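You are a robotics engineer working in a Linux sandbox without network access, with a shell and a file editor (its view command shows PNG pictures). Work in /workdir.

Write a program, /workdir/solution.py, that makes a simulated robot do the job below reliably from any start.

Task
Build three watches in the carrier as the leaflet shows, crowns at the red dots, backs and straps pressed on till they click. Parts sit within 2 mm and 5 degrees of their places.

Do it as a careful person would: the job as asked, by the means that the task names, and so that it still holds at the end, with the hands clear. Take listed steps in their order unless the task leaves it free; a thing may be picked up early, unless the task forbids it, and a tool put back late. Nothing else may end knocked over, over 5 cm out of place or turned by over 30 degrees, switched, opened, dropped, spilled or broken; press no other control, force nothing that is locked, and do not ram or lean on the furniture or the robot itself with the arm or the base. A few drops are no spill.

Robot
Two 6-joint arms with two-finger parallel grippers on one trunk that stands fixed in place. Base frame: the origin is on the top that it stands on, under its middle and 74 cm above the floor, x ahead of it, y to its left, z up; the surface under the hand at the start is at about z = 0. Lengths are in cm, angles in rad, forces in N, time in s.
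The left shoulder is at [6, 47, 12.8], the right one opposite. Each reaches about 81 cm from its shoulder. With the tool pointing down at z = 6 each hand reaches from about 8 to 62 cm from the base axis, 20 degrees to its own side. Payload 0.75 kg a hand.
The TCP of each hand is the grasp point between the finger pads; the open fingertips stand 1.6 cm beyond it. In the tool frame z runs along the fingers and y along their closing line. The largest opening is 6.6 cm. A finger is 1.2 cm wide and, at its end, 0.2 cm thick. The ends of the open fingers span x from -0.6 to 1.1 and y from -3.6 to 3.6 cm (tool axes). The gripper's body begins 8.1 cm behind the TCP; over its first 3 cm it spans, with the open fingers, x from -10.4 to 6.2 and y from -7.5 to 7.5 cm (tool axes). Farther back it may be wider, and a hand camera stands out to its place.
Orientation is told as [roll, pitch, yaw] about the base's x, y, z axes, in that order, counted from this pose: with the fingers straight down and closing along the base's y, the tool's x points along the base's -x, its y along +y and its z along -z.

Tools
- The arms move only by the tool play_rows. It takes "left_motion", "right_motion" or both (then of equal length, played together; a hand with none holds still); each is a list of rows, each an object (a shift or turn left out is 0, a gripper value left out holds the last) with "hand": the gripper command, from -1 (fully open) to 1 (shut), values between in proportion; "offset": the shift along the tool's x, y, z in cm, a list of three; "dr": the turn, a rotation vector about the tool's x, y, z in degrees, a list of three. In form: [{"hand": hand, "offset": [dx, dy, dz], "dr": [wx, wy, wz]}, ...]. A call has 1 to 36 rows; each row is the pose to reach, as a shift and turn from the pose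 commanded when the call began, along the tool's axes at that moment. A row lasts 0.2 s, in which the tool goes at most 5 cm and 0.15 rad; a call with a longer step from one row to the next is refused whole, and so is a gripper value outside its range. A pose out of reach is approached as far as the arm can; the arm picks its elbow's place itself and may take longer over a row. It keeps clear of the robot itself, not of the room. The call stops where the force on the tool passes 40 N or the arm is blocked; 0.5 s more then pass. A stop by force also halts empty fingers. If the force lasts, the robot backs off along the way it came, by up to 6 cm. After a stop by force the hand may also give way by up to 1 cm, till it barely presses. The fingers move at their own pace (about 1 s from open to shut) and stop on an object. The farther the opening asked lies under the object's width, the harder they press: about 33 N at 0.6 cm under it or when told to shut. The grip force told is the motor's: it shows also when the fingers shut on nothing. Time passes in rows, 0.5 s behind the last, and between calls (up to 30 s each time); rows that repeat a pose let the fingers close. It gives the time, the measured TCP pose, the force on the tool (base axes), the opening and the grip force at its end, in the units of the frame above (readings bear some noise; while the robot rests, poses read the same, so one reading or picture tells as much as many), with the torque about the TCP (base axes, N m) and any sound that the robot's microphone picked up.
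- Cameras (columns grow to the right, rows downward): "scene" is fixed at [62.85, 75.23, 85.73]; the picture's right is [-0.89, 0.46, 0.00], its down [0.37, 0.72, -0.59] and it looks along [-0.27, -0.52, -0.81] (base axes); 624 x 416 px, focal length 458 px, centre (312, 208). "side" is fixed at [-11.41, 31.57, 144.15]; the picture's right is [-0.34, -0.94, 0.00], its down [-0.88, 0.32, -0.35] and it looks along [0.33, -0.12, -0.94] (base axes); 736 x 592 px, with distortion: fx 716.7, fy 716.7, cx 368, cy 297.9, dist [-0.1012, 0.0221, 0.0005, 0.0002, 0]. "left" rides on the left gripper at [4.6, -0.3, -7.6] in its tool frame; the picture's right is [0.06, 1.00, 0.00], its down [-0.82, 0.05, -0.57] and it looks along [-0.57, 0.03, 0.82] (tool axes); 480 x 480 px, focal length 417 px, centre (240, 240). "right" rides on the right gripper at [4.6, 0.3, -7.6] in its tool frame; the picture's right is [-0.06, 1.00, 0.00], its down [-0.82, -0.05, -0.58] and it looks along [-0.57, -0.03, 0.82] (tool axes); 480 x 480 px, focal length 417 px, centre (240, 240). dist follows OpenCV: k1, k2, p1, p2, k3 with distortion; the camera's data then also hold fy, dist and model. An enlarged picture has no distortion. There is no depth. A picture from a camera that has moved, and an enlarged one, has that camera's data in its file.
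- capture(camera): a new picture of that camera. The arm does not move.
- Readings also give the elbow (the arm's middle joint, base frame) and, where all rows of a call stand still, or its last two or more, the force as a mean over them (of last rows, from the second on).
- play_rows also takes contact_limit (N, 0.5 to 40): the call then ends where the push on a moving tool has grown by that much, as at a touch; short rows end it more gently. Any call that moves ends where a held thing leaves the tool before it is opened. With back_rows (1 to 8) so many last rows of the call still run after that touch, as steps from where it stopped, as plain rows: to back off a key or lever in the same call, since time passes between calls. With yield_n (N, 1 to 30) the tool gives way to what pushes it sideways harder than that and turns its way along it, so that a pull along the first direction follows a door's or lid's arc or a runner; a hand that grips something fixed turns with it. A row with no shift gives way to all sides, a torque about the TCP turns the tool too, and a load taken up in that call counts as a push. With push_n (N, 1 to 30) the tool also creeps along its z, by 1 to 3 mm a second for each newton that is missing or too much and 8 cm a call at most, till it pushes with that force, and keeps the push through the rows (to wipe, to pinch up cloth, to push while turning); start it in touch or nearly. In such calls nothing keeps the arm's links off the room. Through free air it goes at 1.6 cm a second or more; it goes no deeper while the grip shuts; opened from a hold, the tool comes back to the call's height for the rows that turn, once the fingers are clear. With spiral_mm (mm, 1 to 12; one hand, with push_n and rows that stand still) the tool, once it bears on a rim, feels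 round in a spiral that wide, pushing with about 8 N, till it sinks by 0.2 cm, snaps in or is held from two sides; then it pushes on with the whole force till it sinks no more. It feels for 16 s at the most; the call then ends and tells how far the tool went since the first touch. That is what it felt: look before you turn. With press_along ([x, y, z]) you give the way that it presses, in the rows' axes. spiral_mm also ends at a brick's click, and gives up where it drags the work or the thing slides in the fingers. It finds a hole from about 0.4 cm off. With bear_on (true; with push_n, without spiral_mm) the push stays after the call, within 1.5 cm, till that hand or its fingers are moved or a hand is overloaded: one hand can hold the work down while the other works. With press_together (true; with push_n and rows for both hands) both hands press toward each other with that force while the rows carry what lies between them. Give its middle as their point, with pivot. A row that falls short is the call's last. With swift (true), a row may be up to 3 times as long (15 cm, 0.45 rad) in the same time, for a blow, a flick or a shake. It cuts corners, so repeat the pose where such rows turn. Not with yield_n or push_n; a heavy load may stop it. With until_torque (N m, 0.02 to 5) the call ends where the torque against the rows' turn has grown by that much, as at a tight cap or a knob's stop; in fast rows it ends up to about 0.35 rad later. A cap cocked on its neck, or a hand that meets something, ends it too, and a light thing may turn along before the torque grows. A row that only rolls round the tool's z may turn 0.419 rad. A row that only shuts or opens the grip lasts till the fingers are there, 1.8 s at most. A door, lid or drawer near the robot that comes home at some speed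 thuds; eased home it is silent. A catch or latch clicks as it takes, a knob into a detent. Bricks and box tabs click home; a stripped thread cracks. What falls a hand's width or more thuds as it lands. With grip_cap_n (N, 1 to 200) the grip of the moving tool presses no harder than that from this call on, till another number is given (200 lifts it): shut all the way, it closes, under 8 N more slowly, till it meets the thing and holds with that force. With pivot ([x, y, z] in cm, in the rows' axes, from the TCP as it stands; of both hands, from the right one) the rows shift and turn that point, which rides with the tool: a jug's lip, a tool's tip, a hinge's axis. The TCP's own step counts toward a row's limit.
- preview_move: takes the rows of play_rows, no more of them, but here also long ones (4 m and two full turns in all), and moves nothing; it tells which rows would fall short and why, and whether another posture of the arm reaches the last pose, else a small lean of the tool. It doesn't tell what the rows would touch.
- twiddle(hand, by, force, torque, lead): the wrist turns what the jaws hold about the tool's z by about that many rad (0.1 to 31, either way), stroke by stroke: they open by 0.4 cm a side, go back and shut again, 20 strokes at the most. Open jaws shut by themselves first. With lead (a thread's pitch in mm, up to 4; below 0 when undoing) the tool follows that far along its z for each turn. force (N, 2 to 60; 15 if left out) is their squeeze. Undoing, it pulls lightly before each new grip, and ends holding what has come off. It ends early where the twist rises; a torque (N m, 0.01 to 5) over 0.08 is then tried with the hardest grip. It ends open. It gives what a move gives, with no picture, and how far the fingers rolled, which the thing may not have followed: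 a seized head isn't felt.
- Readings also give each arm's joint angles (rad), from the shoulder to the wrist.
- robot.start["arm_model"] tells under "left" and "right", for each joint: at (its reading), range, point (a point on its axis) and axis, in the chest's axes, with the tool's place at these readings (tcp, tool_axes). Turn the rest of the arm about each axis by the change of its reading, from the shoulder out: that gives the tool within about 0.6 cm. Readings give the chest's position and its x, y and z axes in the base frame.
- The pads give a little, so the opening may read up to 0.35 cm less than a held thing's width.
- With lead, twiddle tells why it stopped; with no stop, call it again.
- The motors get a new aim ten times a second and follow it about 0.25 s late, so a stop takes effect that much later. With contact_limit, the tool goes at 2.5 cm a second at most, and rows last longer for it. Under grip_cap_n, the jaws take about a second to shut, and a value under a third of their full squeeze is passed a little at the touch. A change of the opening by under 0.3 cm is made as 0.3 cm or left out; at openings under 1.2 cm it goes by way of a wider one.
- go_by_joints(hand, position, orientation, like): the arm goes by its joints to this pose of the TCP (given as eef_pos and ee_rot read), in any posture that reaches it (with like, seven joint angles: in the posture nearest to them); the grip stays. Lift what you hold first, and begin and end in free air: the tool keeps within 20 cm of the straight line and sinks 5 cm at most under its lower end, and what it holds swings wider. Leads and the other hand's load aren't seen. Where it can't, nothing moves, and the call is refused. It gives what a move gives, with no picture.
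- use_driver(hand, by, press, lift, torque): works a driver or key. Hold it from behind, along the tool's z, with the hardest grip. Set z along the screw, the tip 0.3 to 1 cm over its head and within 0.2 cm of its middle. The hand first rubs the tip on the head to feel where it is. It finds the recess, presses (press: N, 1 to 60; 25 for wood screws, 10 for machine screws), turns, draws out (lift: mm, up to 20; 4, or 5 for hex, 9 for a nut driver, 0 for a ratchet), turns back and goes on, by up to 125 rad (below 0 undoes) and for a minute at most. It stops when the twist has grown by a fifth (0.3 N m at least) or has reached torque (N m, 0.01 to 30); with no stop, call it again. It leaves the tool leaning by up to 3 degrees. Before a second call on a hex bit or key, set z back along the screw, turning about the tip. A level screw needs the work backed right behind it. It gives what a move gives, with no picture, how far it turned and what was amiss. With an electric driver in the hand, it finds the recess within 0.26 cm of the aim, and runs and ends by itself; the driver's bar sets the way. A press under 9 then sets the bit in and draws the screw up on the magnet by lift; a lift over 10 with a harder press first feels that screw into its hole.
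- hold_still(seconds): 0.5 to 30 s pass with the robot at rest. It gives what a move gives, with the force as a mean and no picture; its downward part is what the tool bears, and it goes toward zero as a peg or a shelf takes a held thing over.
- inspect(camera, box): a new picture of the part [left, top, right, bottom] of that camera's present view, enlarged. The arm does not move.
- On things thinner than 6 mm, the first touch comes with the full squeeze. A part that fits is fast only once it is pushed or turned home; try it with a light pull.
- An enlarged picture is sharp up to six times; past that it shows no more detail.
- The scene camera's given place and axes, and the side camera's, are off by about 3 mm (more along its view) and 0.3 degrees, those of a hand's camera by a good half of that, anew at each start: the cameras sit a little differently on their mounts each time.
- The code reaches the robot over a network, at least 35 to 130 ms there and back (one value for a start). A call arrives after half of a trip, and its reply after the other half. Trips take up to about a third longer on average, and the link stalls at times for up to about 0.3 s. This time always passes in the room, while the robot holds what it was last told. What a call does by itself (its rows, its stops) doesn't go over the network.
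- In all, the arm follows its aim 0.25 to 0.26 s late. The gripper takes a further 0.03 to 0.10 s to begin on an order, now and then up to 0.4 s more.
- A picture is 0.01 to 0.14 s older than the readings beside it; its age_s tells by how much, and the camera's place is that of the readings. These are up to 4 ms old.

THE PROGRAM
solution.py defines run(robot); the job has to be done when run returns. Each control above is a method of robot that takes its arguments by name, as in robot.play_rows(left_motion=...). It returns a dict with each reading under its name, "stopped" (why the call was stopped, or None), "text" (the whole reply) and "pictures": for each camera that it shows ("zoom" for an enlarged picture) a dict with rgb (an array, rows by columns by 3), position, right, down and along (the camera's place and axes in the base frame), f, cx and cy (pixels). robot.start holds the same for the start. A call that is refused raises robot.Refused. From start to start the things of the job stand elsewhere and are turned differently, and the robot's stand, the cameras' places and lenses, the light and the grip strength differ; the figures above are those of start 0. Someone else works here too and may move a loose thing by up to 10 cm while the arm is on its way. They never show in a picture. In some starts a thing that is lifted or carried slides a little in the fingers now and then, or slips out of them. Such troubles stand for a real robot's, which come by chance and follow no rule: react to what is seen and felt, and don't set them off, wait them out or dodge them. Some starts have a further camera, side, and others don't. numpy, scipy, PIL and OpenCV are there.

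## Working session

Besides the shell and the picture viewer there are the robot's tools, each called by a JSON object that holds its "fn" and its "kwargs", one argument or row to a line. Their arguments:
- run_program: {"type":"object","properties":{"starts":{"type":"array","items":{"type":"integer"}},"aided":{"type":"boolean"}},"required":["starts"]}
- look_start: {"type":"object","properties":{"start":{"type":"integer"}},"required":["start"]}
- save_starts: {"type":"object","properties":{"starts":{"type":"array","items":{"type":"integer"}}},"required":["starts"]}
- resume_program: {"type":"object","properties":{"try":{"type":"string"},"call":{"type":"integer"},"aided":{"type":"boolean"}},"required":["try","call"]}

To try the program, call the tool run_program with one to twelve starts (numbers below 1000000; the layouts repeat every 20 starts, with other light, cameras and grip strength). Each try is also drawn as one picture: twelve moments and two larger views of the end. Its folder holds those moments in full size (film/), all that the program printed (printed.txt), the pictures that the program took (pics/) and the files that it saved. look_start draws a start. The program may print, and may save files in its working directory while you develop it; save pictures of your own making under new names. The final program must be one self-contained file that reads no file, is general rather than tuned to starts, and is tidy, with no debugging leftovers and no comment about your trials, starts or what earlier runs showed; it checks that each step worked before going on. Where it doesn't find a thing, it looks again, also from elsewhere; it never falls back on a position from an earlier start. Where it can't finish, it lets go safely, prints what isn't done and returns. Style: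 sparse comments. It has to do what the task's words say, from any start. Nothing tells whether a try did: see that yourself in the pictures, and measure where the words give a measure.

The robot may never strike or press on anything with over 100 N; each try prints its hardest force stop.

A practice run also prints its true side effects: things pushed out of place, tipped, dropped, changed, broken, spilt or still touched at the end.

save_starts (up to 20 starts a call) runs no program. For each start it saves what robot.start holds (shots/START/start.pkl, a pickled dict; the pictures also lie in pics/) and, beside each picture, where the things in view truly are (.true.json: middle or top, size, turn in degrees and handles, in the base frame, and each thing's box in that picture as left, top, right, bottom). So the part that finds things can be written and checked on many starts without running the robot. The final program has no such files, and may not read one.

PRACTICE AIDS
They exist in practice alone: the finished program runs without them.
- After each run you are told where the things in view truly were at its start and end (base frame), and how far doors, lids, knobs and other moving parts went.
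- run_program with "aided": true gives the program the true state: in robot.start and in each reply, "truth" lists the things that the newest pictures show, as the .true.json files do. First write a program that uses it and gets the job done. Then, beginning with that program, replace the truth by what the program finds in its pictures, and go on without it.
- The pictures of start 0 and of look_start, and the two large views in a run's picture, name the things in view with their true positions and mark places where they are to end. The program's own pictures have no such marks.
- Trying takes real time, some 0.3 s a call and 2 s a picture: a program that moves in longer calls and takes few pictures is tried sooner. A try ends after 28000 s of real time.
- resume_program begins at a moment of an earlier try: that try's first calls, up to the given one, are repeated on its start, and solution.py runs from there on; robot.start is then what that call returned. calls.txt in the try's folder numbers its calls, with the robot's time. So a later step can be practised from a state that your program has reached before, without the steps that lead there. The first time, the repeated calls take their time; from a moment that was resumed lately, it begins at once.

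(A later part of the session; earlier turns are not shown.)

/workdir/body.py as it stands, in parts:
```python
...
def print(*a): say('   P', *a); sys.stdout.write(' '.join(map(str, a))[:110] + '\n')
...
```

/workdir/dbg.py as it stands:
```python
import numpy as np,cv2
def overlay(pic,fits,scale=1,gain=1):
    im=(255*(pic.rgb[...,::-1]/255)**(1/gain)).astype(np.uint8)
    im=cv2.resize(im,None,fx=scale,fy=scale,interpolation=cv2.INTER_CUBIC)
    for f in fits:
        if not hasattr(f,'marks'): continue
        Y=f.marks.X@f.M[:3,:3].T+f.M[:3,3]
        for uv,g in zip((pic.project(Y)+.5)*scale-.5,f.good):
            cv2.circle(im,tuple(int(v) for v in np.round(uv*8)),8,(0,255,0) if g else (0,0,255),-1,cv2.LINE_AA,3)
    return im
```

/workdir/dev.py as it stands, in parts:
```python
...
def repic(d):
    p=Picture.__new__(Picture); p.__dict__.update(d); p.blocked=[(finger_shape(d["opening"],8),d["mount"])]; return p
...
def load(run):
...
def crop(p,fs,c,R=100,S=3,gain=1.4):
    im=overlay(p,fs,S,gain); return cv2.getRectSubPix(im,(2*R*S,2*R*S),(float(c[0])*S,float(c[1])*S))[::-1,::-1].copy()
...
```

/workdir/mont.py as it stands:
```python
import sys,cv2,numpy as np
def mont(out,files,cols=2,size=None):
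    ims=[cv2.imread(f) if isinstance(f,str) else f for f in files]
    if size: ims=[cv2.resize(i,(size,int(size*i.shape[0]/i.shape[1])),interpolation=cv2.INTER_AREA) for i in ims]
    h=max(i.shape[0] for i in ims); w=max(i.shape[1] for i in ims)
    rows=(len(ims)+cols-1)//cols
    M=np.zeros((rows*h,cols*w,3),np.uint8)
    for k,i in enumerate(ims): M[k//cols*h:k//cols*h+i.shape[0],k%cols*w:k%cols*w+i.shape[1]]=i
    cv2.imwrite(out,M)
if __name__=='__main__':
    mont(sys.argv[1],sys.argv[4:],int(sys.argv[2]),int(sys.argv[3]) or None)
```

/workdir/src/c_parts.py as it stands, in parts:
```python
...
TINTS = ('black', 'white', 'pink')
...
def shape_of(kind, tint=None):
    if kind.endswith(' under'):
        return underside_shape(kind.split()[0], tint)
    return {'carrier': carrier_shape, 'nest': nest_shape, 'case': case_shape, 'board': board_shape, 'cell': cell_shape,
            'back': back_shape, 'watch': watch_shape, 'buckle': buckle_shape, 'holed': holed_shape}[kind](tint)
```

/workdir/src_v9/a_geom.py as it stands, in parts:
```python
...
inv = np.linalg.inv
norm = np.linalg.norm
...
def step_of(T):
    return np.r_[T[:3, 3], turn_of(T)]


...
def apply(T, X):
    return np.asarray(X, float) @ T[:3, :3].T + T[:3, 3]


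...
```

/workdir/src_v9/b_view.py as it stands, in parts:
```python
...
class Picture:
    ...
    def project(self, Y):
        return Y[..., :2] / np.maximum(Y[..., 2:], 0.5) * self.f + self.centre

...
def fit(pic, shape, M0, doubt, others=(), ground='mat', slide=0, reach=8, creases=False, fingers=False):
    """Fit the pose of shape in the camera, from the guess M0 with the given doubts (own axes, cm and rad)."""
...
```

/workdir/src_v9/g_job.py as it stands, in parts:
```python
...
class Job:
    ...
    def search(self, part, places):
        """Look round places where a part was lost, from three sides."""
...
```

View /workdir/runs/059_start130/film.png

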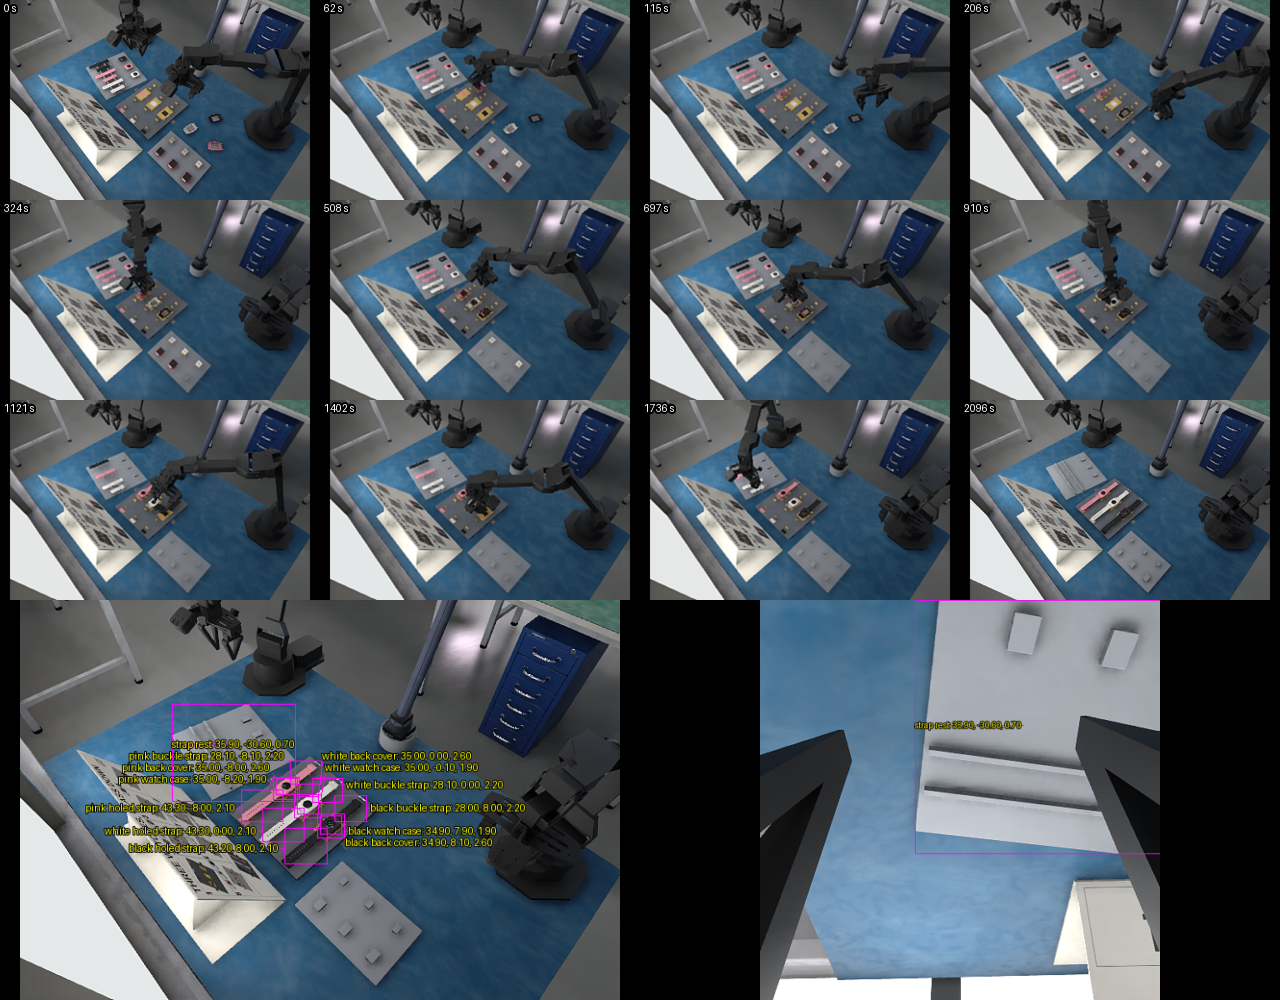

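```bash
cd /workdir && python - <<'E'
import cv2,numpy as np
from mont import mont
ims=[]
for s in range(131,140):
    im=cv2.imread(f'runs/059_start{s}/film.png')[600:1000,0:640].copy()
    cv2.putText(im,str(s),(25,25),0,.8,(0,0,255),2); ims.append(im)
mont('v/a.png',ims,3)
E
ls runs/059_start130/pics | sed -n '1,6p;500,504p'; awk '$2>840 && $2<1000' runs/059_start130/calls.txt | awk '{printf "%s:%s:%s ", $1,$2,substr($4,1,4)}' | cut -c1-2500
```

```text
000_left.json
000_left.png
000_right.json
000_right.png
000_scene.json
000_scene.png
490_left.png
491_zoom.json
491_zoom.png
495_left.json
495_left.png
557:841.0:play 558:844.0:play 559:844.2:capt 560:846.0:play 561:847.5:play 562:848.9:play 563:849.1:capt 564:850.7:play 565:850.9:capt 566:852.5:play 567:852.8:capt 568:854.2:play 569:855.8:play 570:857.7:play 571:857.8:capt 572:860.1:play 573:860.3:capt 574:862.5:play 575:863.9:play 576:864.0:capt 577:865.6:play 578:867.2:play 579:868.8:play 580:870.5:play 581:872.1:play 582:873.8:play 583:875.4:play 584:877.2:play 585:877.4:capt 586:883.7:play 587:888.0:play 588:888.2:capt 589:891.0:play 590:891.2:capt 591:892.7:play 592:894.5:play 593:895.9:play 594:896.1:capt 595:897.5:play 596:897.7:capt 597:899.5:play 598:901.2:play 599:904.6:play 600:904.8:capt 601:906.8:play 602:907.0:capt 603:908.8:play 604:908.9:capt 605:910.4:play 606:912.0:play 607:913.9:play 608:914.0:capt 609:916.2:play 610:916.5:capt 611:918.7:play 612:920.1:play 613:920.3:capt 614:921.9:play 615:923.5:play 616:925.2:play 617:926.8:play 618:928.4:play 619:930.1:play 620:932.0:play 621:932.1:capt 622:941.2:play 623:941.4:capt 624:944.6:play 625:944.7:capt 626:946.4:play 627:948.0:play 628:949.5:play 629:949.6:capt 630:951.0:play 631:951.2:capt 632:953.2:play 633:954.9:play 634:958.7:play 635:958.9:capt 636:960.7:play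 637:960.8:capt 638:962.5:play 639:962.6:capt 640:964.2:play 641:965.9:play 642:967.7:play 643:967.9:capt 644:973.3:play 645:973.5:capt 646:975.6:play 647:977.1:play 648:978.5:play 649:978.7:capt 650:980.4:play 651:982.0:play 652:983.6:play 653:985.4:play 654:987.1:play 655:988.7:play 656:990.4:play 657:992.9:play 658:993.0:capt 
```

View /workdir/v/a.png

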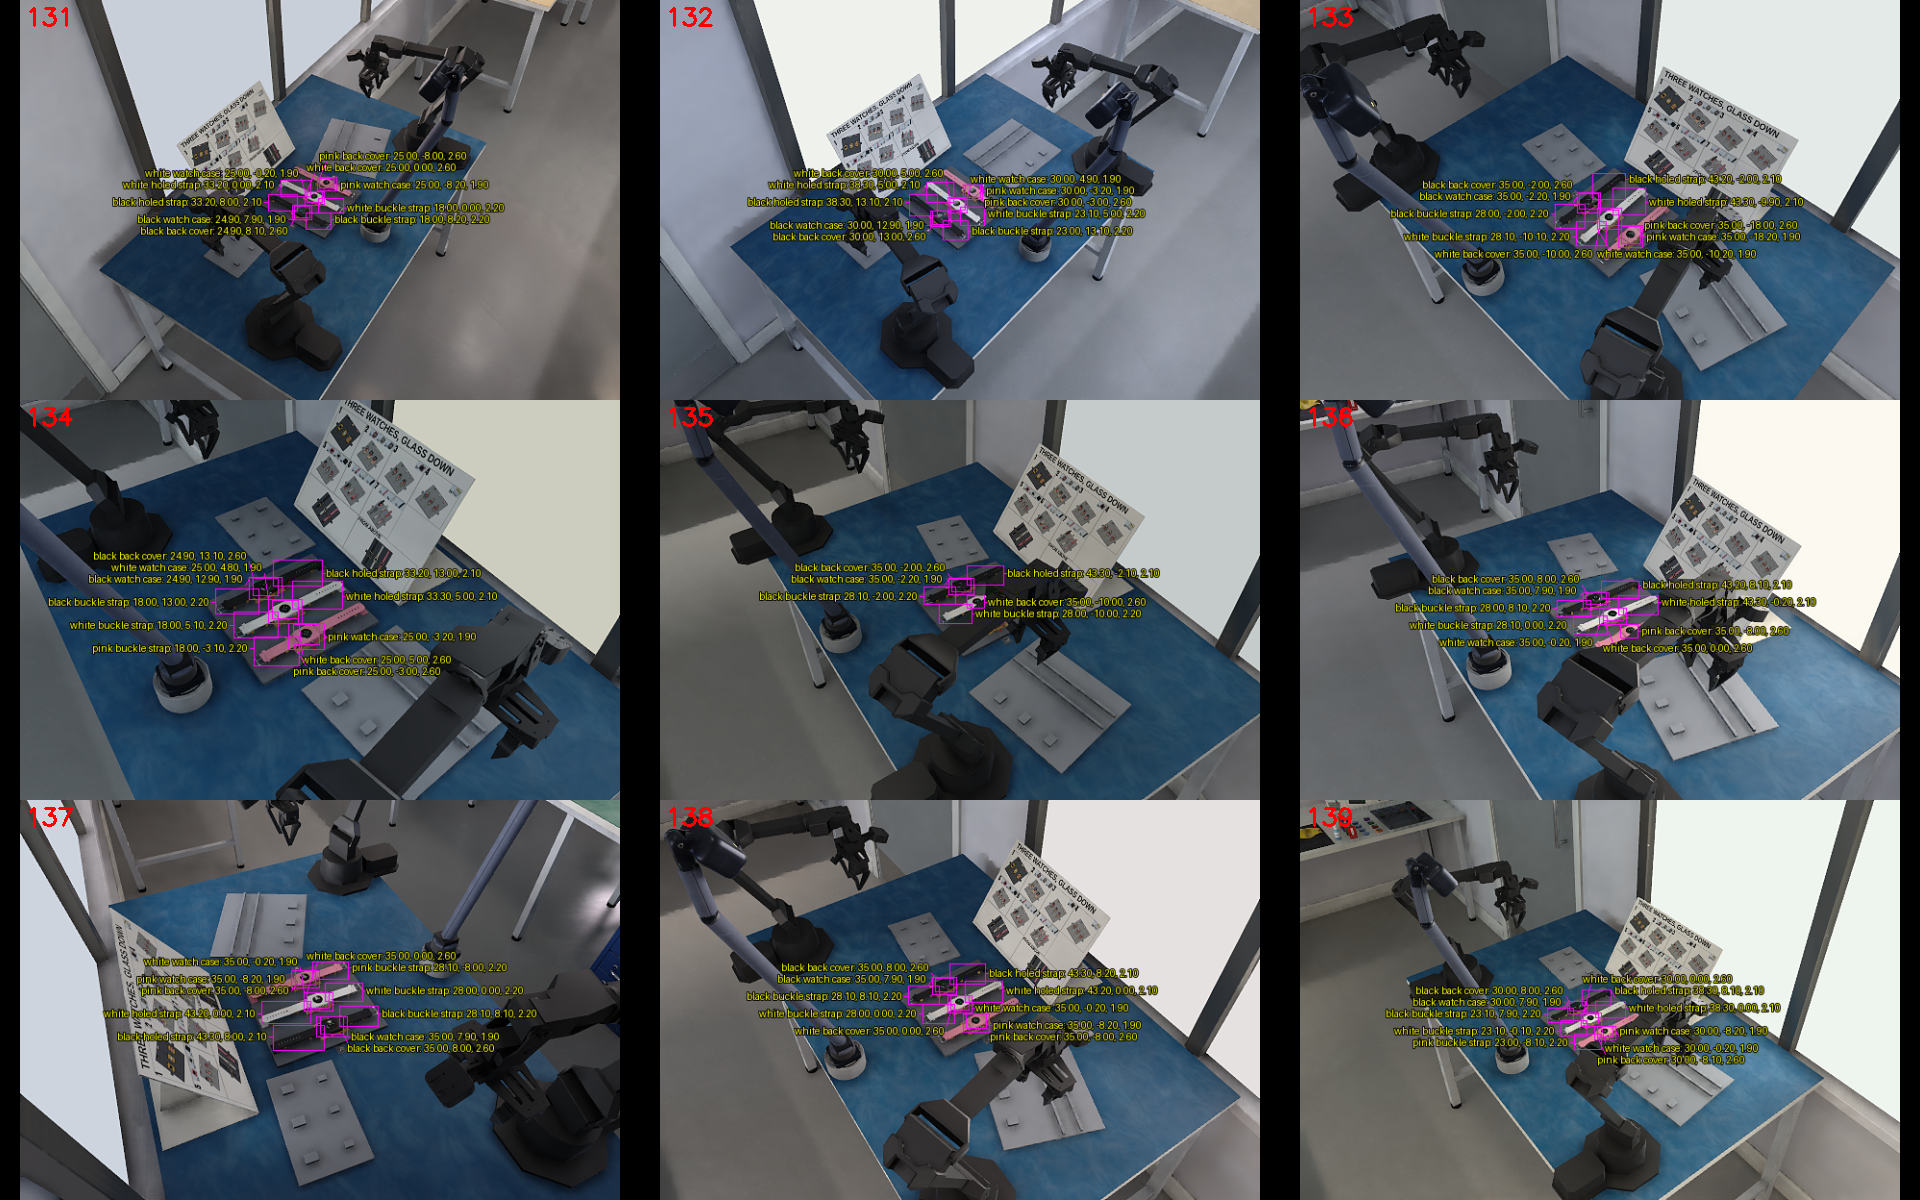

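```bash
cd /workdir && cat > fp.py <<'E'
import sys,glob,cv2,os
from mont import mont
run,a,b=sys.argv[1],int(sys.argv[2]),int(sys.argv[3]); step=int(sys.argv[4]) if len(sys.argv)>4 else 1
T={int(l.split()[0]):l.split()[1] for l in open(f'runs/{run}/calls.txt') if l[0].isdigit()}
fs=sorted((int(os.path.basename(f).split('_')[0]),f) for f in glob.glob(f'runs/{run}/pics/*.png'))
fs=[x for x in fs if a<=x[0]<=b and 'scene' not in x[1]][::step]
W=int(os.environ.get('W',240)); ims=[]
for n,f in fs:
    im=cv2.resize(cv2.imread(f)[::-1,::-1],(W,W),interpolation=cv2.INTER_AREA)
    cv2.putText(im,'%d %s'%(n,T.get(n,'')),(4,16),0,.5,(0,255,255),2); ims.append(im)
mont('v/a.png',ims,1440//W); print(len(ims))
E
python fp.py 059_start130 690 790; grep -n -i "stop" runs/059_start130/calls.txt | head
```

```text
27
```

View /workdir/v/a.png

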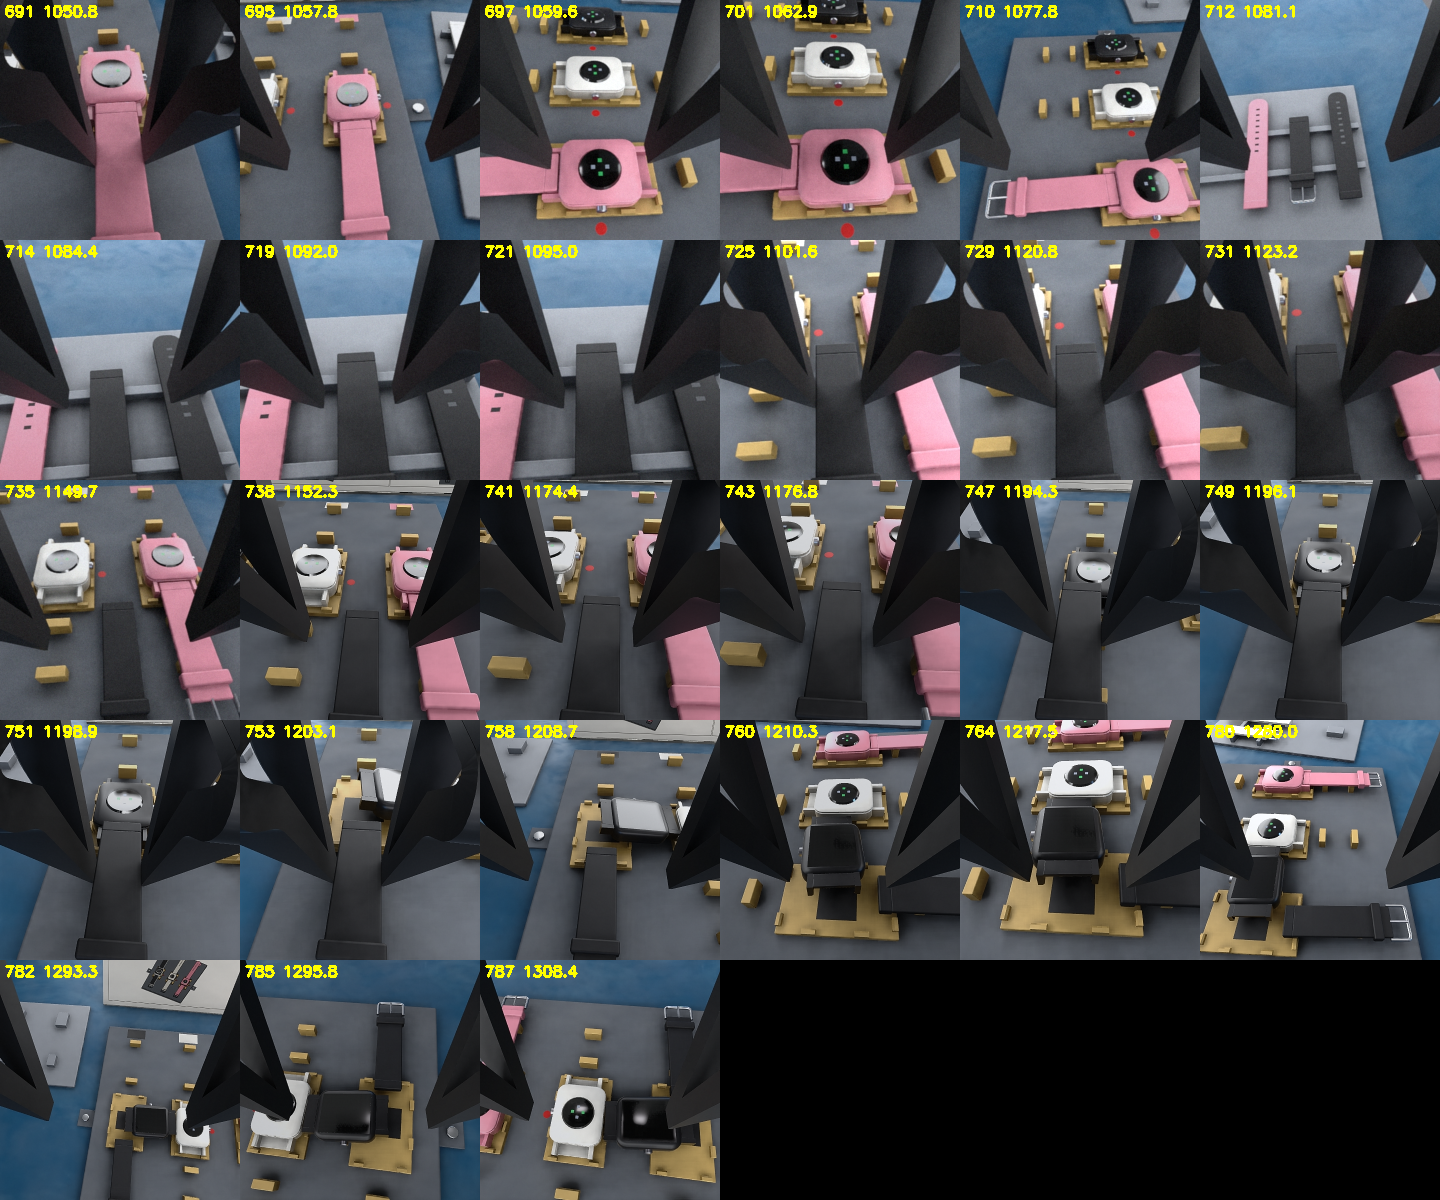

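```bash
cd /workdir && sed -n 720,800p runs/059_start130/calls.txt | awk '{printf "%s:%s:%s ", $1,$2,substr($4,1,4)}'; echo; W=480 python fp.py 059_start130 747 760; cat runs/059_start130/pics/751_left.json | head -c 600; cat runs/059_start130/printed.txt
```

```text
720:1093.5:play 721:1095.0:play 722:1096.4:play 723:1097.3:go_b 724:1099.0:play 725:1101.6:play 726:1101.7:capt 727:1107.4:play 728:1107.6:capt 729:1120.8:play 730:1120.9:capt 731:1123.2:play 732:1123.3:capt 733:1144.2:play 734:1145.0:play 735:1149.7:play 736:1150.0:capt 737:1152.2:play 738:1152.3:capt 739:1169.8:play 740:1174.3:play 741:1174.4:capt 742:1176.6:play 743:1176.8:capt 744:1190.5:play 745:1190.6:capt 746:1192.7:play 747:1194.3:play 748:1194.5:capt 749:1196.1:play 750:1196.3:capt 751:1198.9:play 752:1200.6:play 753:1203.1:play 754:1203.2:capt 755:1205.2:play 756:1206.6:play 757:1206.8:capt 758:1208.7:play 759:1208.8:capt 760:1210.3:play 761:1211.9:play 762:1213.9:play 763:1214.0:capt 764:1217.5:play 765:1217.7:capt 766:1225.8:play 767:1225.9:capt 768:1228.2:play 769:1228.3:capt 770:1243.7:play 771:1243.8:capt 772:1246.1:play 773:1246.2:capt 774:1259.0:play 775:1259.2:capt 776:1261.5:play 777:1261.7:capt 778:1278.8:play 779:1279.8:play 780:1280.0:capt 781:1292.1:play 782:1293.3:play 783:1293.4:capt 784:1295.7:play 785:1295.8:capt 786:1308.2:play 787:1308.4:capt 788:1310.7:play 789:1310.8:capt 790:1322.9:play 791:1323.0:capt 792:1330.2:play 793:1330.4:capt 794:1337.1:play 795:1337.3:capt 796:1351.7:play 797:1351.9:capt 798:1354.1:play 799:1354.4:capt 800:1367.8:play 
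6
{"position": [23.63, 7.57, 11.27], "right": [0.0364, 0.9993, 0.0075], "down": [0.7264, -0.0316, 0.6864], "along": [0.6863, -0.0196, -0.7271], "f": 417.3, "cx": 240.0, "cy": 240.0, "age_s": 0.039}the case of the white watch is not where it was seen
the fingers did not get down round the board of the white watch
matmul: Input operand 1 does not have enough dimensions (has 0, gufunc core with signature (n?,k),(k,m?)->(n?,m?) requires 1)
the case of the black watch is not where it was put
the case of the black watch is not where it was put
the three watches are built
```

View /workdir/v/a.png

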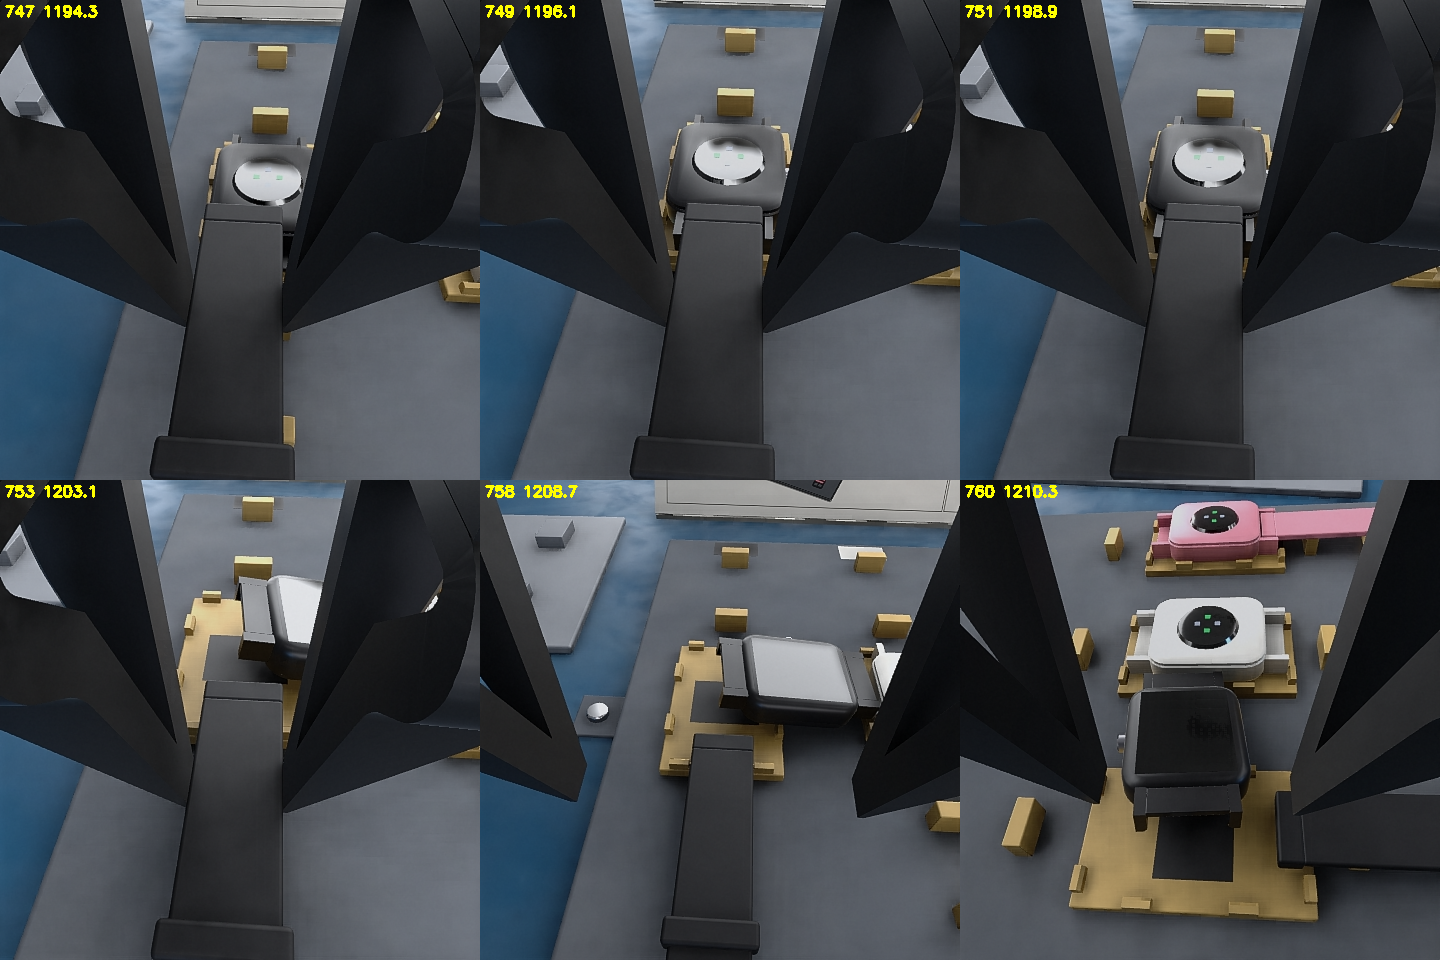

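```bash
cd /workdir && cat > zy.py <<'E'
import re,glob,numpy as np
np.set_printoptions(suppress=True,linewidth=200)
rows=[]
for f in sorted(glob.glob('runs/05[0-4]_start*/log.txt')+glob.glob('runs/04[4-9]_start*/log.txt')):
    L=open(f).read().split('\n')
    for i,l in enumerate(L):
        if ' put seat' in l:
            j=max(k for k in range(i) if 'picked' in L[k]) if any('picked' in x for x in L[:i]) else None
            if j is None or 'strap' not in L[j]: continue
            name=L[j].split('picked ')[1].split()[0]; side='left' if ' left ' in L[j] else 'right'
            sv=[x for x in L[j:i] if 'servo' in x]; se=[x for x in L[j:i] if 'seen' in x and name in x]
            if len(sv)<2 or not se: continue
            num=lambda s:[float(v) for b in re.findall(r'\[([^\]]*)\]',s)[1:] for v in b.split()]
            a,b,r=num(sv[-2]),num(sv[-1]),num(se[-1])
            n=int(re.search(r' p(\d+)',sv[-1])[1])-int(re.search(r' p(\d+)',sv[-2])[1])
            pushed=any('seen' in x and ' case ' in x and 'False' in x for x in L[j:i])
            rows.append((name=='buckle',side=='left',n,pushed,'True' in se[-1],*a[:3],*b[:3],*r))
R=np.array(rows,float); print(len(R))
h=R[:,10]+0.2
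for bk in (1,0):
  for lf in (0,1):
    k=(R[:,0]==bk)&(R[:,1]==lf)
    print('buckle' if bk else 'holed','left' if lf else 'right',k.sum(),'pushed',R[k,3].sum(),'unseated',(1-R[k,4]).sum(),'looks',R[k,2].mean().round(2),'above',R[k,5:8].mean(0).round(2),R[k,5:8].std(0).round(2),'down',R[k,8:11].mean(0).round(2),R[k,8:11].std(0).round(2))
for lo,hi in ((-1,.1),(.1,.17),(.17,.24),(.24,.31),(.31,.6)):
    k=(h>=lo)&(h<hi); g=k&(R[:,4]==1)
    print(lo,hi,k.sum(),'pushed',R[k,3].sum(),'unseated',(1-R[k,4]).sum(),'rms',np.sqrt((R[g,11:]**2).mean(0)).round(2))
print(R[(R[:,3]==1)|(R[:,4]==0)].round(2))
E
python zy.py
```

```text
324
buckle right 116 pushed 6.0 unseated 30.0 looks 1.24 above [-0.    0.    0.03] [0.04 0.04 0.07] down [-0.01  0.    0.05] [0.06 0.06 0.09]
buckle left 69 pushed 1.0 unseated 18.0 looks 1.3 above [-0.   -0.01  0.03] [0.04 0.03 0.06] down [-0.   -0.02  0.03] [0.05 0.06 0.07]
holed right 96 pushed 0.0 unseated 4.0 looks 1.22 above [-0.   -0.   -0.01] [0.04 0.04 0.09] down [-0.03  0.    0.01] [0.05 0.06 0.08]
holed left 43 pushed 0.0 unseated 8.0 looks 1.26 above [-0.   -0.01  0.01] [0.04 0.03 0.06] down [ 0.02 -0.02  0.03] [0.08 0.05 0.08]
-1 0.1 13 pushed 0.0 unseated 2.0 rms [0.04 0.13 0.12 1.21 0.33 0.61]
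0.1 0.17 62 pushed 1.0 unseated 4.0 rms [0.03 0.07 0.18 1.29 0.29 0.52]
0.17 0.24 102 pushed 1.0 unseated 15.0 rms [0.03 0.09 0.2  1.32 0.32 0.5 ]
0.24 0.31 76 pushed 3.0 unseated 20.0 rms [0.04 0.09 0.2  1.36 0.3  0.76]
0.31 0.6 71 pushed 2.0 unseated 19.0 rms [0.04 0.1  0.19 1.26 0.26 0.77]
[[ 1.   0.   1.  ...  0.8  0.3 -0.3]
 [ 0.   1.   1.  ...  0.2  0.4  0.4]
 [ 0.   0.   1.  ... -0.1  0.9 -0.4]
 ...
 [ 0.   1.   3.  ...  0.   0.1  0.2]
 [ 1.   0.   1.  ...  1.5  0.2 -2.5]
 [ 1.   0.   1.  ...  1.4 -3.2 -3.9]]
```

```bash
cd /workdir && cat runs/056_start127/solution.py | tail -45; tail -12 runs/056_start127/log.txt | cut -c1-200; grep -n "c69[0-9]\|c70[0-9]\|c710" runs/054_start127/log.txt | cut -c1-150 | tail -22
```

```text
            for height in heights:
                c=apply(arm.carrier(),at)
                hand=flat(c[0],c[1],c[2]+height,np.radians(h))@upright(-0.55*height,0,0)
                if job.strain(arm,hand,0)>1.5: continue
                try:
                    job.go(arm,hand,OPEN)
                    pic=job.sight(arm,True)
                except Trouble as e:
                    say(e); continue
                uv=pic.project(apply(pic.M,at)); uv=np.clip(np.round(uv),R,480-R)
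                z=arm.robot.inspect(camera=arm.side,box=[int(uv[0]-R),int(uv[1]-R),int(uv[0]+R),int(uv[1]+R)])['pictures']['zoom']
                out.append(dict(n=pic.n,M=pic.M,zoom=z,side=arm.side))
                pickle.dump(out,open(name+'.pkl','wb'))
VERBOSE=False; SHOTS=60; TRUTH=False
def print(*a): say('   P', *a)
_realput = Job.put
class Stop(BaseException): pass
def _tput(self, arm, spot):
    if spot is not None: return _realput(self, arm, spot)
    part = arm.held; case = part.watch[0]; off = [0, 0]
    def goal(h, out=None):
        out = np.sign(part.middle[1]) * (np.interp(h, [0.2, 0.8], [0.02, 0.19]) + off[1])
        return self.on_carrier(arm, lifted(part.seat @ pose((off[0], out, 0)), h) @ inv(arm.grasp))
    def observe(rough=False): return self.sight(arm, rough, False)
    def report(tag):
        pic = observe(); keep = case.at
        f = self.locate(arm, pic, case, pic.M @ case.at, [0.3, 0.3, 0.2, 0.1, 0.1, 0.05], self.scene(arm, pic, pic.M, case)[:0] + [(part.shape, arm.mount @ arm.grasp)] + pic.blocked, 'plate', 12)
        say(tag, 'p%d' % _n[0], 'strap', _s(inv(case.seat @ part.kind.seat) @ inv(arm.carrier()) @ arm.hand @ arm.grasp), 'watch %.2f' % f.share, _s(inv(case.seat) @ inv(pic.M) @ f.M), dict(self.sounds))
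        return f.share
    self.go(arm, goal(2.0)); observe(True); case.shape = shape_of('watch', case.tint)
    for k, (dx, dy, h) in enumerate(TRIALS):
        off[:] = dx, dy
        self.servo(arm, observe, lambda: goal(0.88), 0.08, -0.2, 0.25)
        for hh in h:
            arm.step(goal(hh), False); report('T%d %s %.2f' % (k, off, hh))
        arm.step(goal(1.0), False)
        if report('   up') < 0.4 or self.sounds['snap']: break
        self.shift_watch(arm, observe(), case)
    raise Stop
Job.put = _tput
_r = np.random.default_rng(1); TRIALS = [(round(_r.uniform(-0.16, 0.16), 2), round(_r.uniform(-0.1, 0.15), 2), (_r.uniform(-0.12, 0.2),)) for _ in range(70)]
def body(job):
    try: job.build()
    except Stop: pass
def run(robot): _main(robot, body)
[1616 c1394] T66 [-0.12, -0.04] 0.06 p325 strap [ 0.37 -0.06  0.99] [0.8 0.7 1.6] watch 0.93 [ 0.09  0.   -0.25] [-1.5 -3.8  0.5] {}
[1617 c1396]    up p326 strap [ 0.01 -0.18  1.08] [ 0.2 -0.8  1. ] watch 0.96 [-0.02  0.   -0.15] [-0.6 -1.4  0.3] {}
[1625 c1405]   servo True p330 [ 0.04 -0.07  0.07] [-0.4 -0.5 -0.2] r 40
[1627 c1407] T67 [-0.04, 0.1] 0.07 p331 strap [ 0.34 -0.23  1.09] [0.6 0.5 1.4] watch 0.88 [ 0.04  0.02 -0.13] [-0.3  0.1  0. ] {}
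[1628 c1409]    up p332 strap [ 0.16 -0.23  1.25] [ 0.2 -0.3  0.8] watch 0.88 [ 0.09  0.01 -0.09] [-1.  -1.3  0.2] {}
[1646 c1426]   servo False p337 [ 0.04 -0.11  0.46] [0.4 0.  0.1] r 40
[1648 c1428] T68 [0.12, 0.08] 0.07 p338 strap [ 0.44 -0.21  1.25] [0.7 0.3 1.3] watch 0.95 [ 0.12  0.02 -0.15] [-1.4 -3.3  0.4] {}
[1650 c1430]    up p339 strap [ 0.27 -0.2   1.35] [-0.2  0.   0.6] watch 0.87 [ 0.07  0.03 -0.08] [-0.2 -0.1  0.1] {}
[1667 c1447]   servo False p344 [ 0.01 -0.05  0.27] [-0.6  0.3  0.2] r 40
[1669 c1449] T69 [-0.07, 0.1] -0.04 p345 strap [ 0.24 -0.27  0.94] [0.5 0.5 1. ] watch 0.91 [ 0.07 -0.03 -0.25] [-1.5 -5.   0.2] {}
[1671 c1451]    up p346 strap [ 0.06 -0.24  1.06] [-0.2  0.   0.3] watch 0.97 [-0.06  0.01 -0.16] [ 0.3 -0.1  0.8] {}
[1671 c1452]    P real 978.8513216972351
691:[ 987 c696]     fit p249 carrier share 0.63 n 25 err 0.41 moved [-0.02 -0.   -0.1 ] [ 0.2 -0.4 -0.1]
692:[ 987 c696]   ! servo the carrier is not where it was
693:[ 987 c696]   ! put the carrier is not where it was
694:[ 987 c696]    P the carrier is not where it was
695:[ 988 c697]    fingers 0.00 -> 2.13 9.9 [19.21  9.72  2.21  0.28]
696:[ 992 c700]     fit p250 carrier share 0.95 n 110 err 0.53 moved [ 0.01 -0.02  0.  ] [-0.2 -0.5 -0. ]
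697:[ 992 c700]     fit p250 buckle share 1.00 n 125 err 0.34 moved [-0.   -0.    0.06] [0.7 0.  0. ]
698:[ 992 c700]     fit p250 carrier share 0.95 n 111 err 0.54 moved [-0. -0.  0.] [-0. -0. -0.]
699:[ 996 c704]     fit p251 buckle share 1.00 n 125 err 0.34 moved [ 0.   -0.    0.01] [ 0.2  0.  -0. ]
700:[ 996 c704]     fit p251 carrier share 0.87 n 98 err 0.58 moved [0.01 0.06 0.03] [0.  0.1 0.1]
701:[ 996 c704]   servo True p251 [-0.05 -0.16 -0.  ] [-0.6 -0.4 -0.5] r 36
702:[ 998 c706]     fit p252 buckle share 1.00 n 126 err 0.29 moved [ 0.   -0.   -0.04] [-0.4  0.  -0.1]
703:[ 998 c706]     fit p252 carrier share 0.92 n 108 err 0.65 moved [-0.03 -0.   -0.02] [ 0.1 -0.   0. ]
704:[ 998 c706]   servo True p252 [-0.02 -0.05 -0.09] [ 0.3  0.6 -0.4] r 36
705:[1000 c707]    fingers 2.93 -> 2.94 0.1 [18.3  13.53  1.2   0.14]
706:[1003 c710]     fit p253 carrier share 0.92 n 270 err 0.58 moved [ 0.05 -0.07 -0.  ] [-0.2 -0.1 -0.1]
707:[1003 c710]     fit p253 watch share 0.11 n 9 err 0.84 moved [-0.    0.02  0.  ] [-0. -0. -0.]
708:[1003 c710]     fit p253 watch share 0.20 n 12 err 0.63 moved [0.35 0.   0.03] [ 0.2  0.1 -1. ]
709:[1003 c710]     fit p253 buckle share 1.00 n 177 err 0.25 moved [ 0.    0.01 -0.08] [-0.1  0.1  0.1]
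710:[1003 c710]  seen p253 buckle [-3.88 -1.01 -0.86] [ 0.3  0.4 -0.3] away
711:[1003 c710]     fit p253 buckle share 0.95 n 168 err 0.20 moved [ 0.  0. -0.] [ 0.  0. -0.]
712:[1003 c710]  put [-4.  -3.3]
```

```bash
cd /workdir && cat >> zy.py <<'E'
print('pushed: above xyz | down xyz | rest'); 
for r in R[R[:,3]==1]: print(r[:3],r[5:8],r[8:11],r[11:])
Q=R[-75:]
print('unseated lately',(Q[:,4]==0).sum(),'of',len(Q))
for r in Q[Q[:,4]==0]: print(r[:4],r[5:8],r[8:11],r[11:])
E
python zy.py | tail -24; grep -h " T[0-9]" runs/055_start127/log.txt runs/056_start127/log.txt | awk '{for(i=1;i<=NF;i++) if($i=="strap") s=i; line=""; for(i=s;i<=s+4;i++) line=line" "$i; print line}' | tr -d '[]' | awk '{printf "%s ", $4}' | cut -c1-900
```

```text
 [ 0.   0.   1.  ... -0.1  0.9 -0.4]
 ...
 [ 0.   1.   3.  ...  0.   0.1  0.2]
 [ 1.   0.   1.  ...  1.5  0.2 -2.5]
 [ 1.   0.   1.  ...  1.4 -3.2 -3.9]]
pushed: above xyz | down xyz | rest
[1. 0. 1.] [0.   0.04 0.02] [ 0.03 -0.07  0.18] [-0.03 -0.39  0.13  0.9  -0.2  -0.6 ]
[1. 0. 1.] [-0.06 -0.02 -0.06] [-0.03  0.11  0.16] [ 0.02 -0.31  0.16 -0.4   0.3  -0.5 ]
[1. 1. 1.] [-0.07 -0.    0.02] [-0.04 -0.05  0.  ] [ 0.   -0.52  0.14  2.8   1.8   2.6 ]
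[1. 0. 1.] [ 0.   -0.01  0.06] [ 0.01 -0.06  0.06] [-0.   -0.42  0.17 -0.1   0.3   1.6 ]
[1. 0. 1.] [0.02 0.04 0.11] [-0.04 -0.02  0.1 ] [ 0.   -0.26  0.13 -0.9  -0.2  -3.5 ]
[1. 0. 2.] [-0.05  0.02 -0.03] [ 0.03 -0.05  0.05] [ 0.02 -0.5   0.05  2.1  -2.4  -2.2 ]
[1. 0. 1.] [ 0.04 -0.01  0.01] [-0.09 -0.1  -0.08] [ 0.04 -0.5   0.09  1.4  -3.2  -3.9 ]
unseated lately 10 of 75
[1. 0. 2. 1.] [-0.05  0.02 -0.03] [ 0.03 -0.05  0.05] [ 0.02 -0.5   0.05  2.1  -2.4  -2.2 ]
[0. 1. 1. 0.] [-0.01 -0.01  0.06] [ 0.03 -0.01 -0.07] [-0.    0.25 -0.2  -0.    0.1   0.2 ]
[0. 1. 1. 0.] [-0.03  0.    0.05] [ 0.14 -0.02  0.07] [ 0.04  0.31 -0.26  0.    0.6  -0.4 ]
[0. 1. 3. 0.] [-0.02  0.03 -0.  ] [ 0.18  0.01 -0.12] [ 0.02  0.33 -0.23 -0.1   0.1   0.1 ]
[0. 1. 1. 0.] [-0.   -0.02  0.1 ] [ 0.14 -0.03  0.06] [ 0.06  0.31 -0.25 -0.1   0.1  -0.4 ]
[0. 1. 1. 0.] [ 0.01 -0.01  0.1 ] [ 0.14 -0.    0.04] [-0.01  0.36 -0.25 -0.    0.4   0.1 ]
[0. 1. 1. 0.] [ 0.01 -0.04  0.02] [ 0.12 -0.02  0.15] [-0.    0.3  -0.25  0.    0.2   0.3 ]
[0. 1. 3. 0.] [-0.    0.04 -0.08] [ 0.18  0.01 -0.05] [-0.03  0.34 -0.25  0.    0.1   0.2 ]
[1. 0. 1. 0.] [ 0.    0.05 -0.01] [0.09 0.01 0.03] [ 0.02  0.08  0.11  1.5   0.2  -2.5 ]
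[1. 0. 1. 1.] [ 0.04 -0.01  0.01] [-0.09 -0.1  -0.08] [ 0.04 -0.5   0.09  1.4  -3.2  -3.9 ]
0.12 0.16 0.24 0.26 0.26 0.33 0.3 0.13 0.34 0.22 0.25 0.3 0.32 0.24 0.22 0.19 0.39 0.44 0.17 0.12 0.29 0.25 0.24 0.3 0.44 0.21 0.18 0.22 -0.01 0.1 0.29 0.13 0.08 0.02 0.15 0.23 0.06 0.34 0.1 0.23 0.07 0.1 0.4 0.18 0.1 0.08 0.04 0.13 0.15 0.13 0.11 0.94 0.08 0.41 0.08 0.04 0.49 0.2 0.07 0.11 0.15 -0.06 0.27 0.17 0.22 0.26 0.07 0.11 0.1 0.07 -0.02 0. -0.09 0.13 0.1 0.46 1.16 0.88 0.73 0.62 0.64 0.67 0.82 0.92 0.87 0.85 0.8 0.68 0.76 0.67 0.65 0.73 0.81 1. 0.99 1.09 1.25 0.94 
```

```bash
cd /workdir && cat > zz.py <<'E'
from dev import *
ims=[]
for run,ns in (('054_start128',(277,278)),('054_start123',(304,305,306)),('054_start127',(247,248,249))):
    pics,L=load(run)
    for n in ns:
        p=repic(pics[n]); ec=[e for e in L if e['n']==n and e['name']=='carrier'][-1]; es=[e for e in L if e['n']==n and e['name']=='buckle']
        near=apply(ec['M'],(0,0,0)); ws=[(t,M) for k,t,M in ec['others'] if k=='watch']
        S=[M for k,t,M in ec['others'] if k=='buckle']; S=min(S,key=lambda M:M[2,3])
        t,W=min(ws,key=lambda w:norm(w[1][:3,3]-S[:3,3])); W=ec['M']@inv(ec['M0'])@W
        o=[(shape_of('buckle',t),S),(shape_of('carrier',TINTS),ec['M'])]+p.blocked
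        f=fit(p,shape_of('watch',t),W,[.3,.3,.02,.02,.02,.03],o,'plate',8,5.5)
        print(run,n,'car %.2f'%ec['share'],'watch %.2f'%f.share,f.count,step_of(inv(W)@f.M)[:3].round(2),'strap in watch',(inv(f.M)@S)[:3,3].round(2),'in nominal',(inv(W)@S)[:3,3].round(2))
        im=crop(p,[f],p.project(apply(W,(0,-1.5,1))),90,2,1.0); cv2.putText(im,run[-3:]+'/%d'%n,(5,20),0,.7,(0,255,255),2); ims.append(im)
mont('v/a.png',ims,4)
E
python zz.py
```

```text
Traceback (most recent call last):
  File "/workdir/zz.py", line 9, in <module>
    t,W=min(ws,key=lambda w:norm(w[1][:3,3]-S[:3,3])); W=ec['M']@inv(ec['M0'])@W
        ~~~^^^^^^^^^^^^^^^^^^^^^^^^^^^^^^^^^^^^^^^^^^
ValueError: min() iterable argument is empty
```

View /workdir/v/a.png

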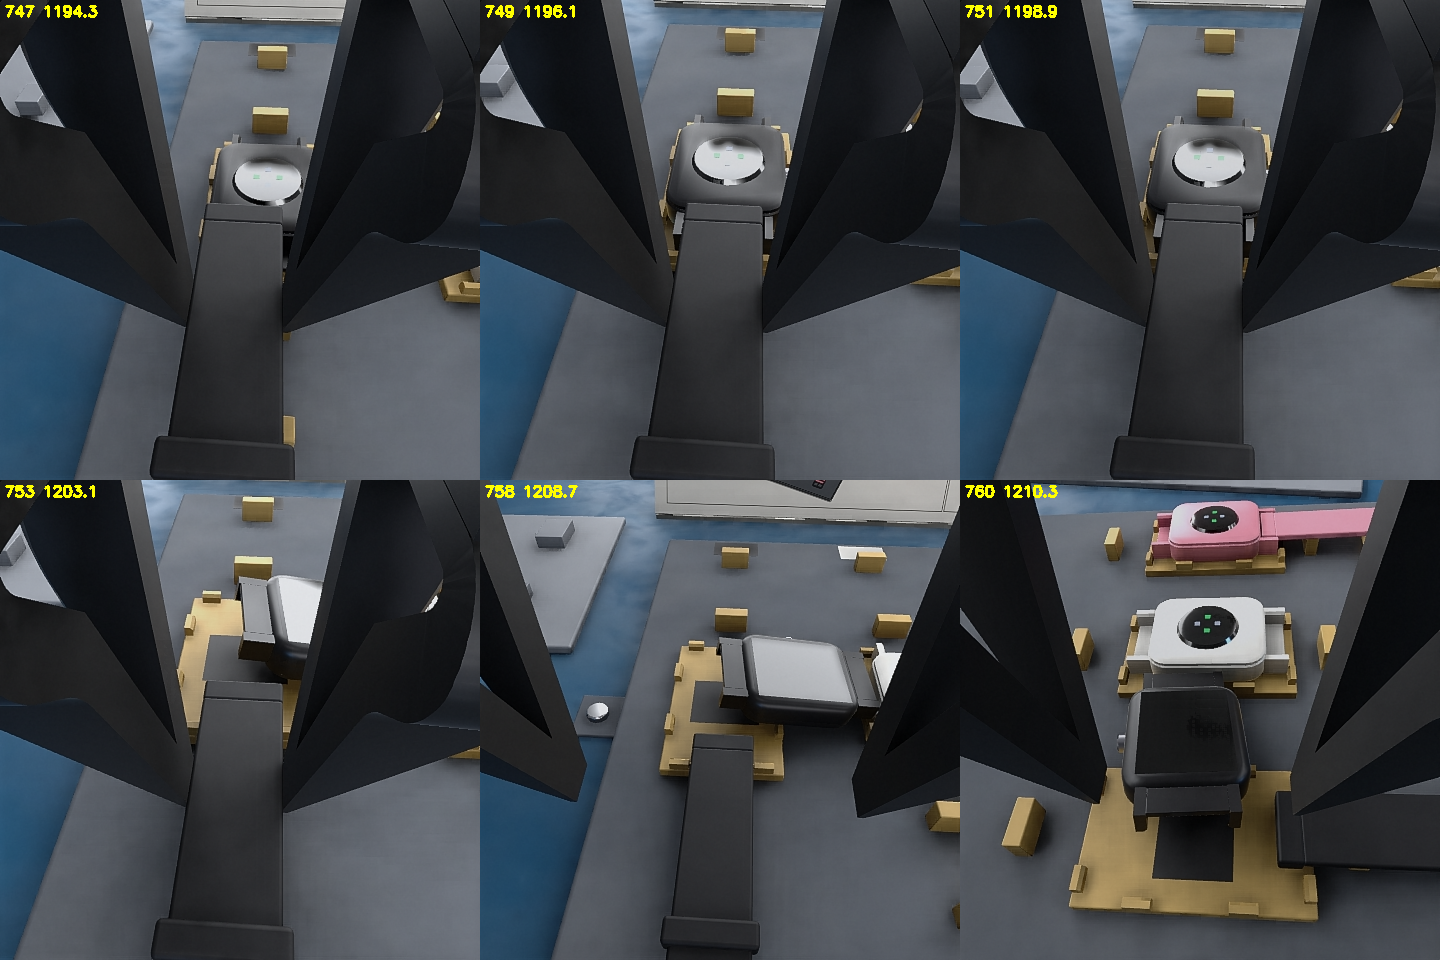

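```bash
cd /workdir && sed -i "s/if k=='watch'\]/if k in('watch','case')]/" zz.py && python zz.py
```

```text
054_start128 277 car 0.98 watch 0.98 81 [ 0.01  0.03 -0.  ] strap in watch [-0.   -2.54  1.19] in nominal [ 0.   -2.5   1.22]
054_start128 278 car 0.99 watch 0.99 88 [ 0.03  0.03 -0.  ] strap in watch [ 0.06 -2.48  0.42] in nominal [ 0.11 -2.45  0.44]
054_start123 304 car 1.00 watch 0.82 72 [0.   0.05 0.  ] strap in watch [-0.02 -2.65  1.15] in nominal [-0.03 -2.59  1.17]
054_start123 305 car 0.87 watch 0.00 0 [ 0. -0.  0.] strap in watch [ 0.01 -2.22  0.21] in nominal [ 0.01 -2.22  0.21]
054_start123 306 car 0.88 watch 0.61 59 [-0.1   0.48  0.  ] strap in watch [ 0.06 -2.83  0.56] in nominal [ 0.05 -2.35  0.58]
054_start127 247 car 0.97 watch 0.98 80 [-0.    0.02  0.  ] strap in watch [ 0.12 -2.56  1.17] in nominal [ 0.11 -2.53  1.2 ]
054_start127 248 car 0.99 watch 0.99 81 [-0.    0.03  0.  ] strap in watch [ 0.08 -2.56  1.19] in nominal [ 0.08 -2.52  1.22]
054_start127 249 car 0.63 watch 0.00 0 [0. 0. 0.] strap in watch [ 0.03 -2.33  0.37] in nominal [ 0.03 -2.33  0.37]
```

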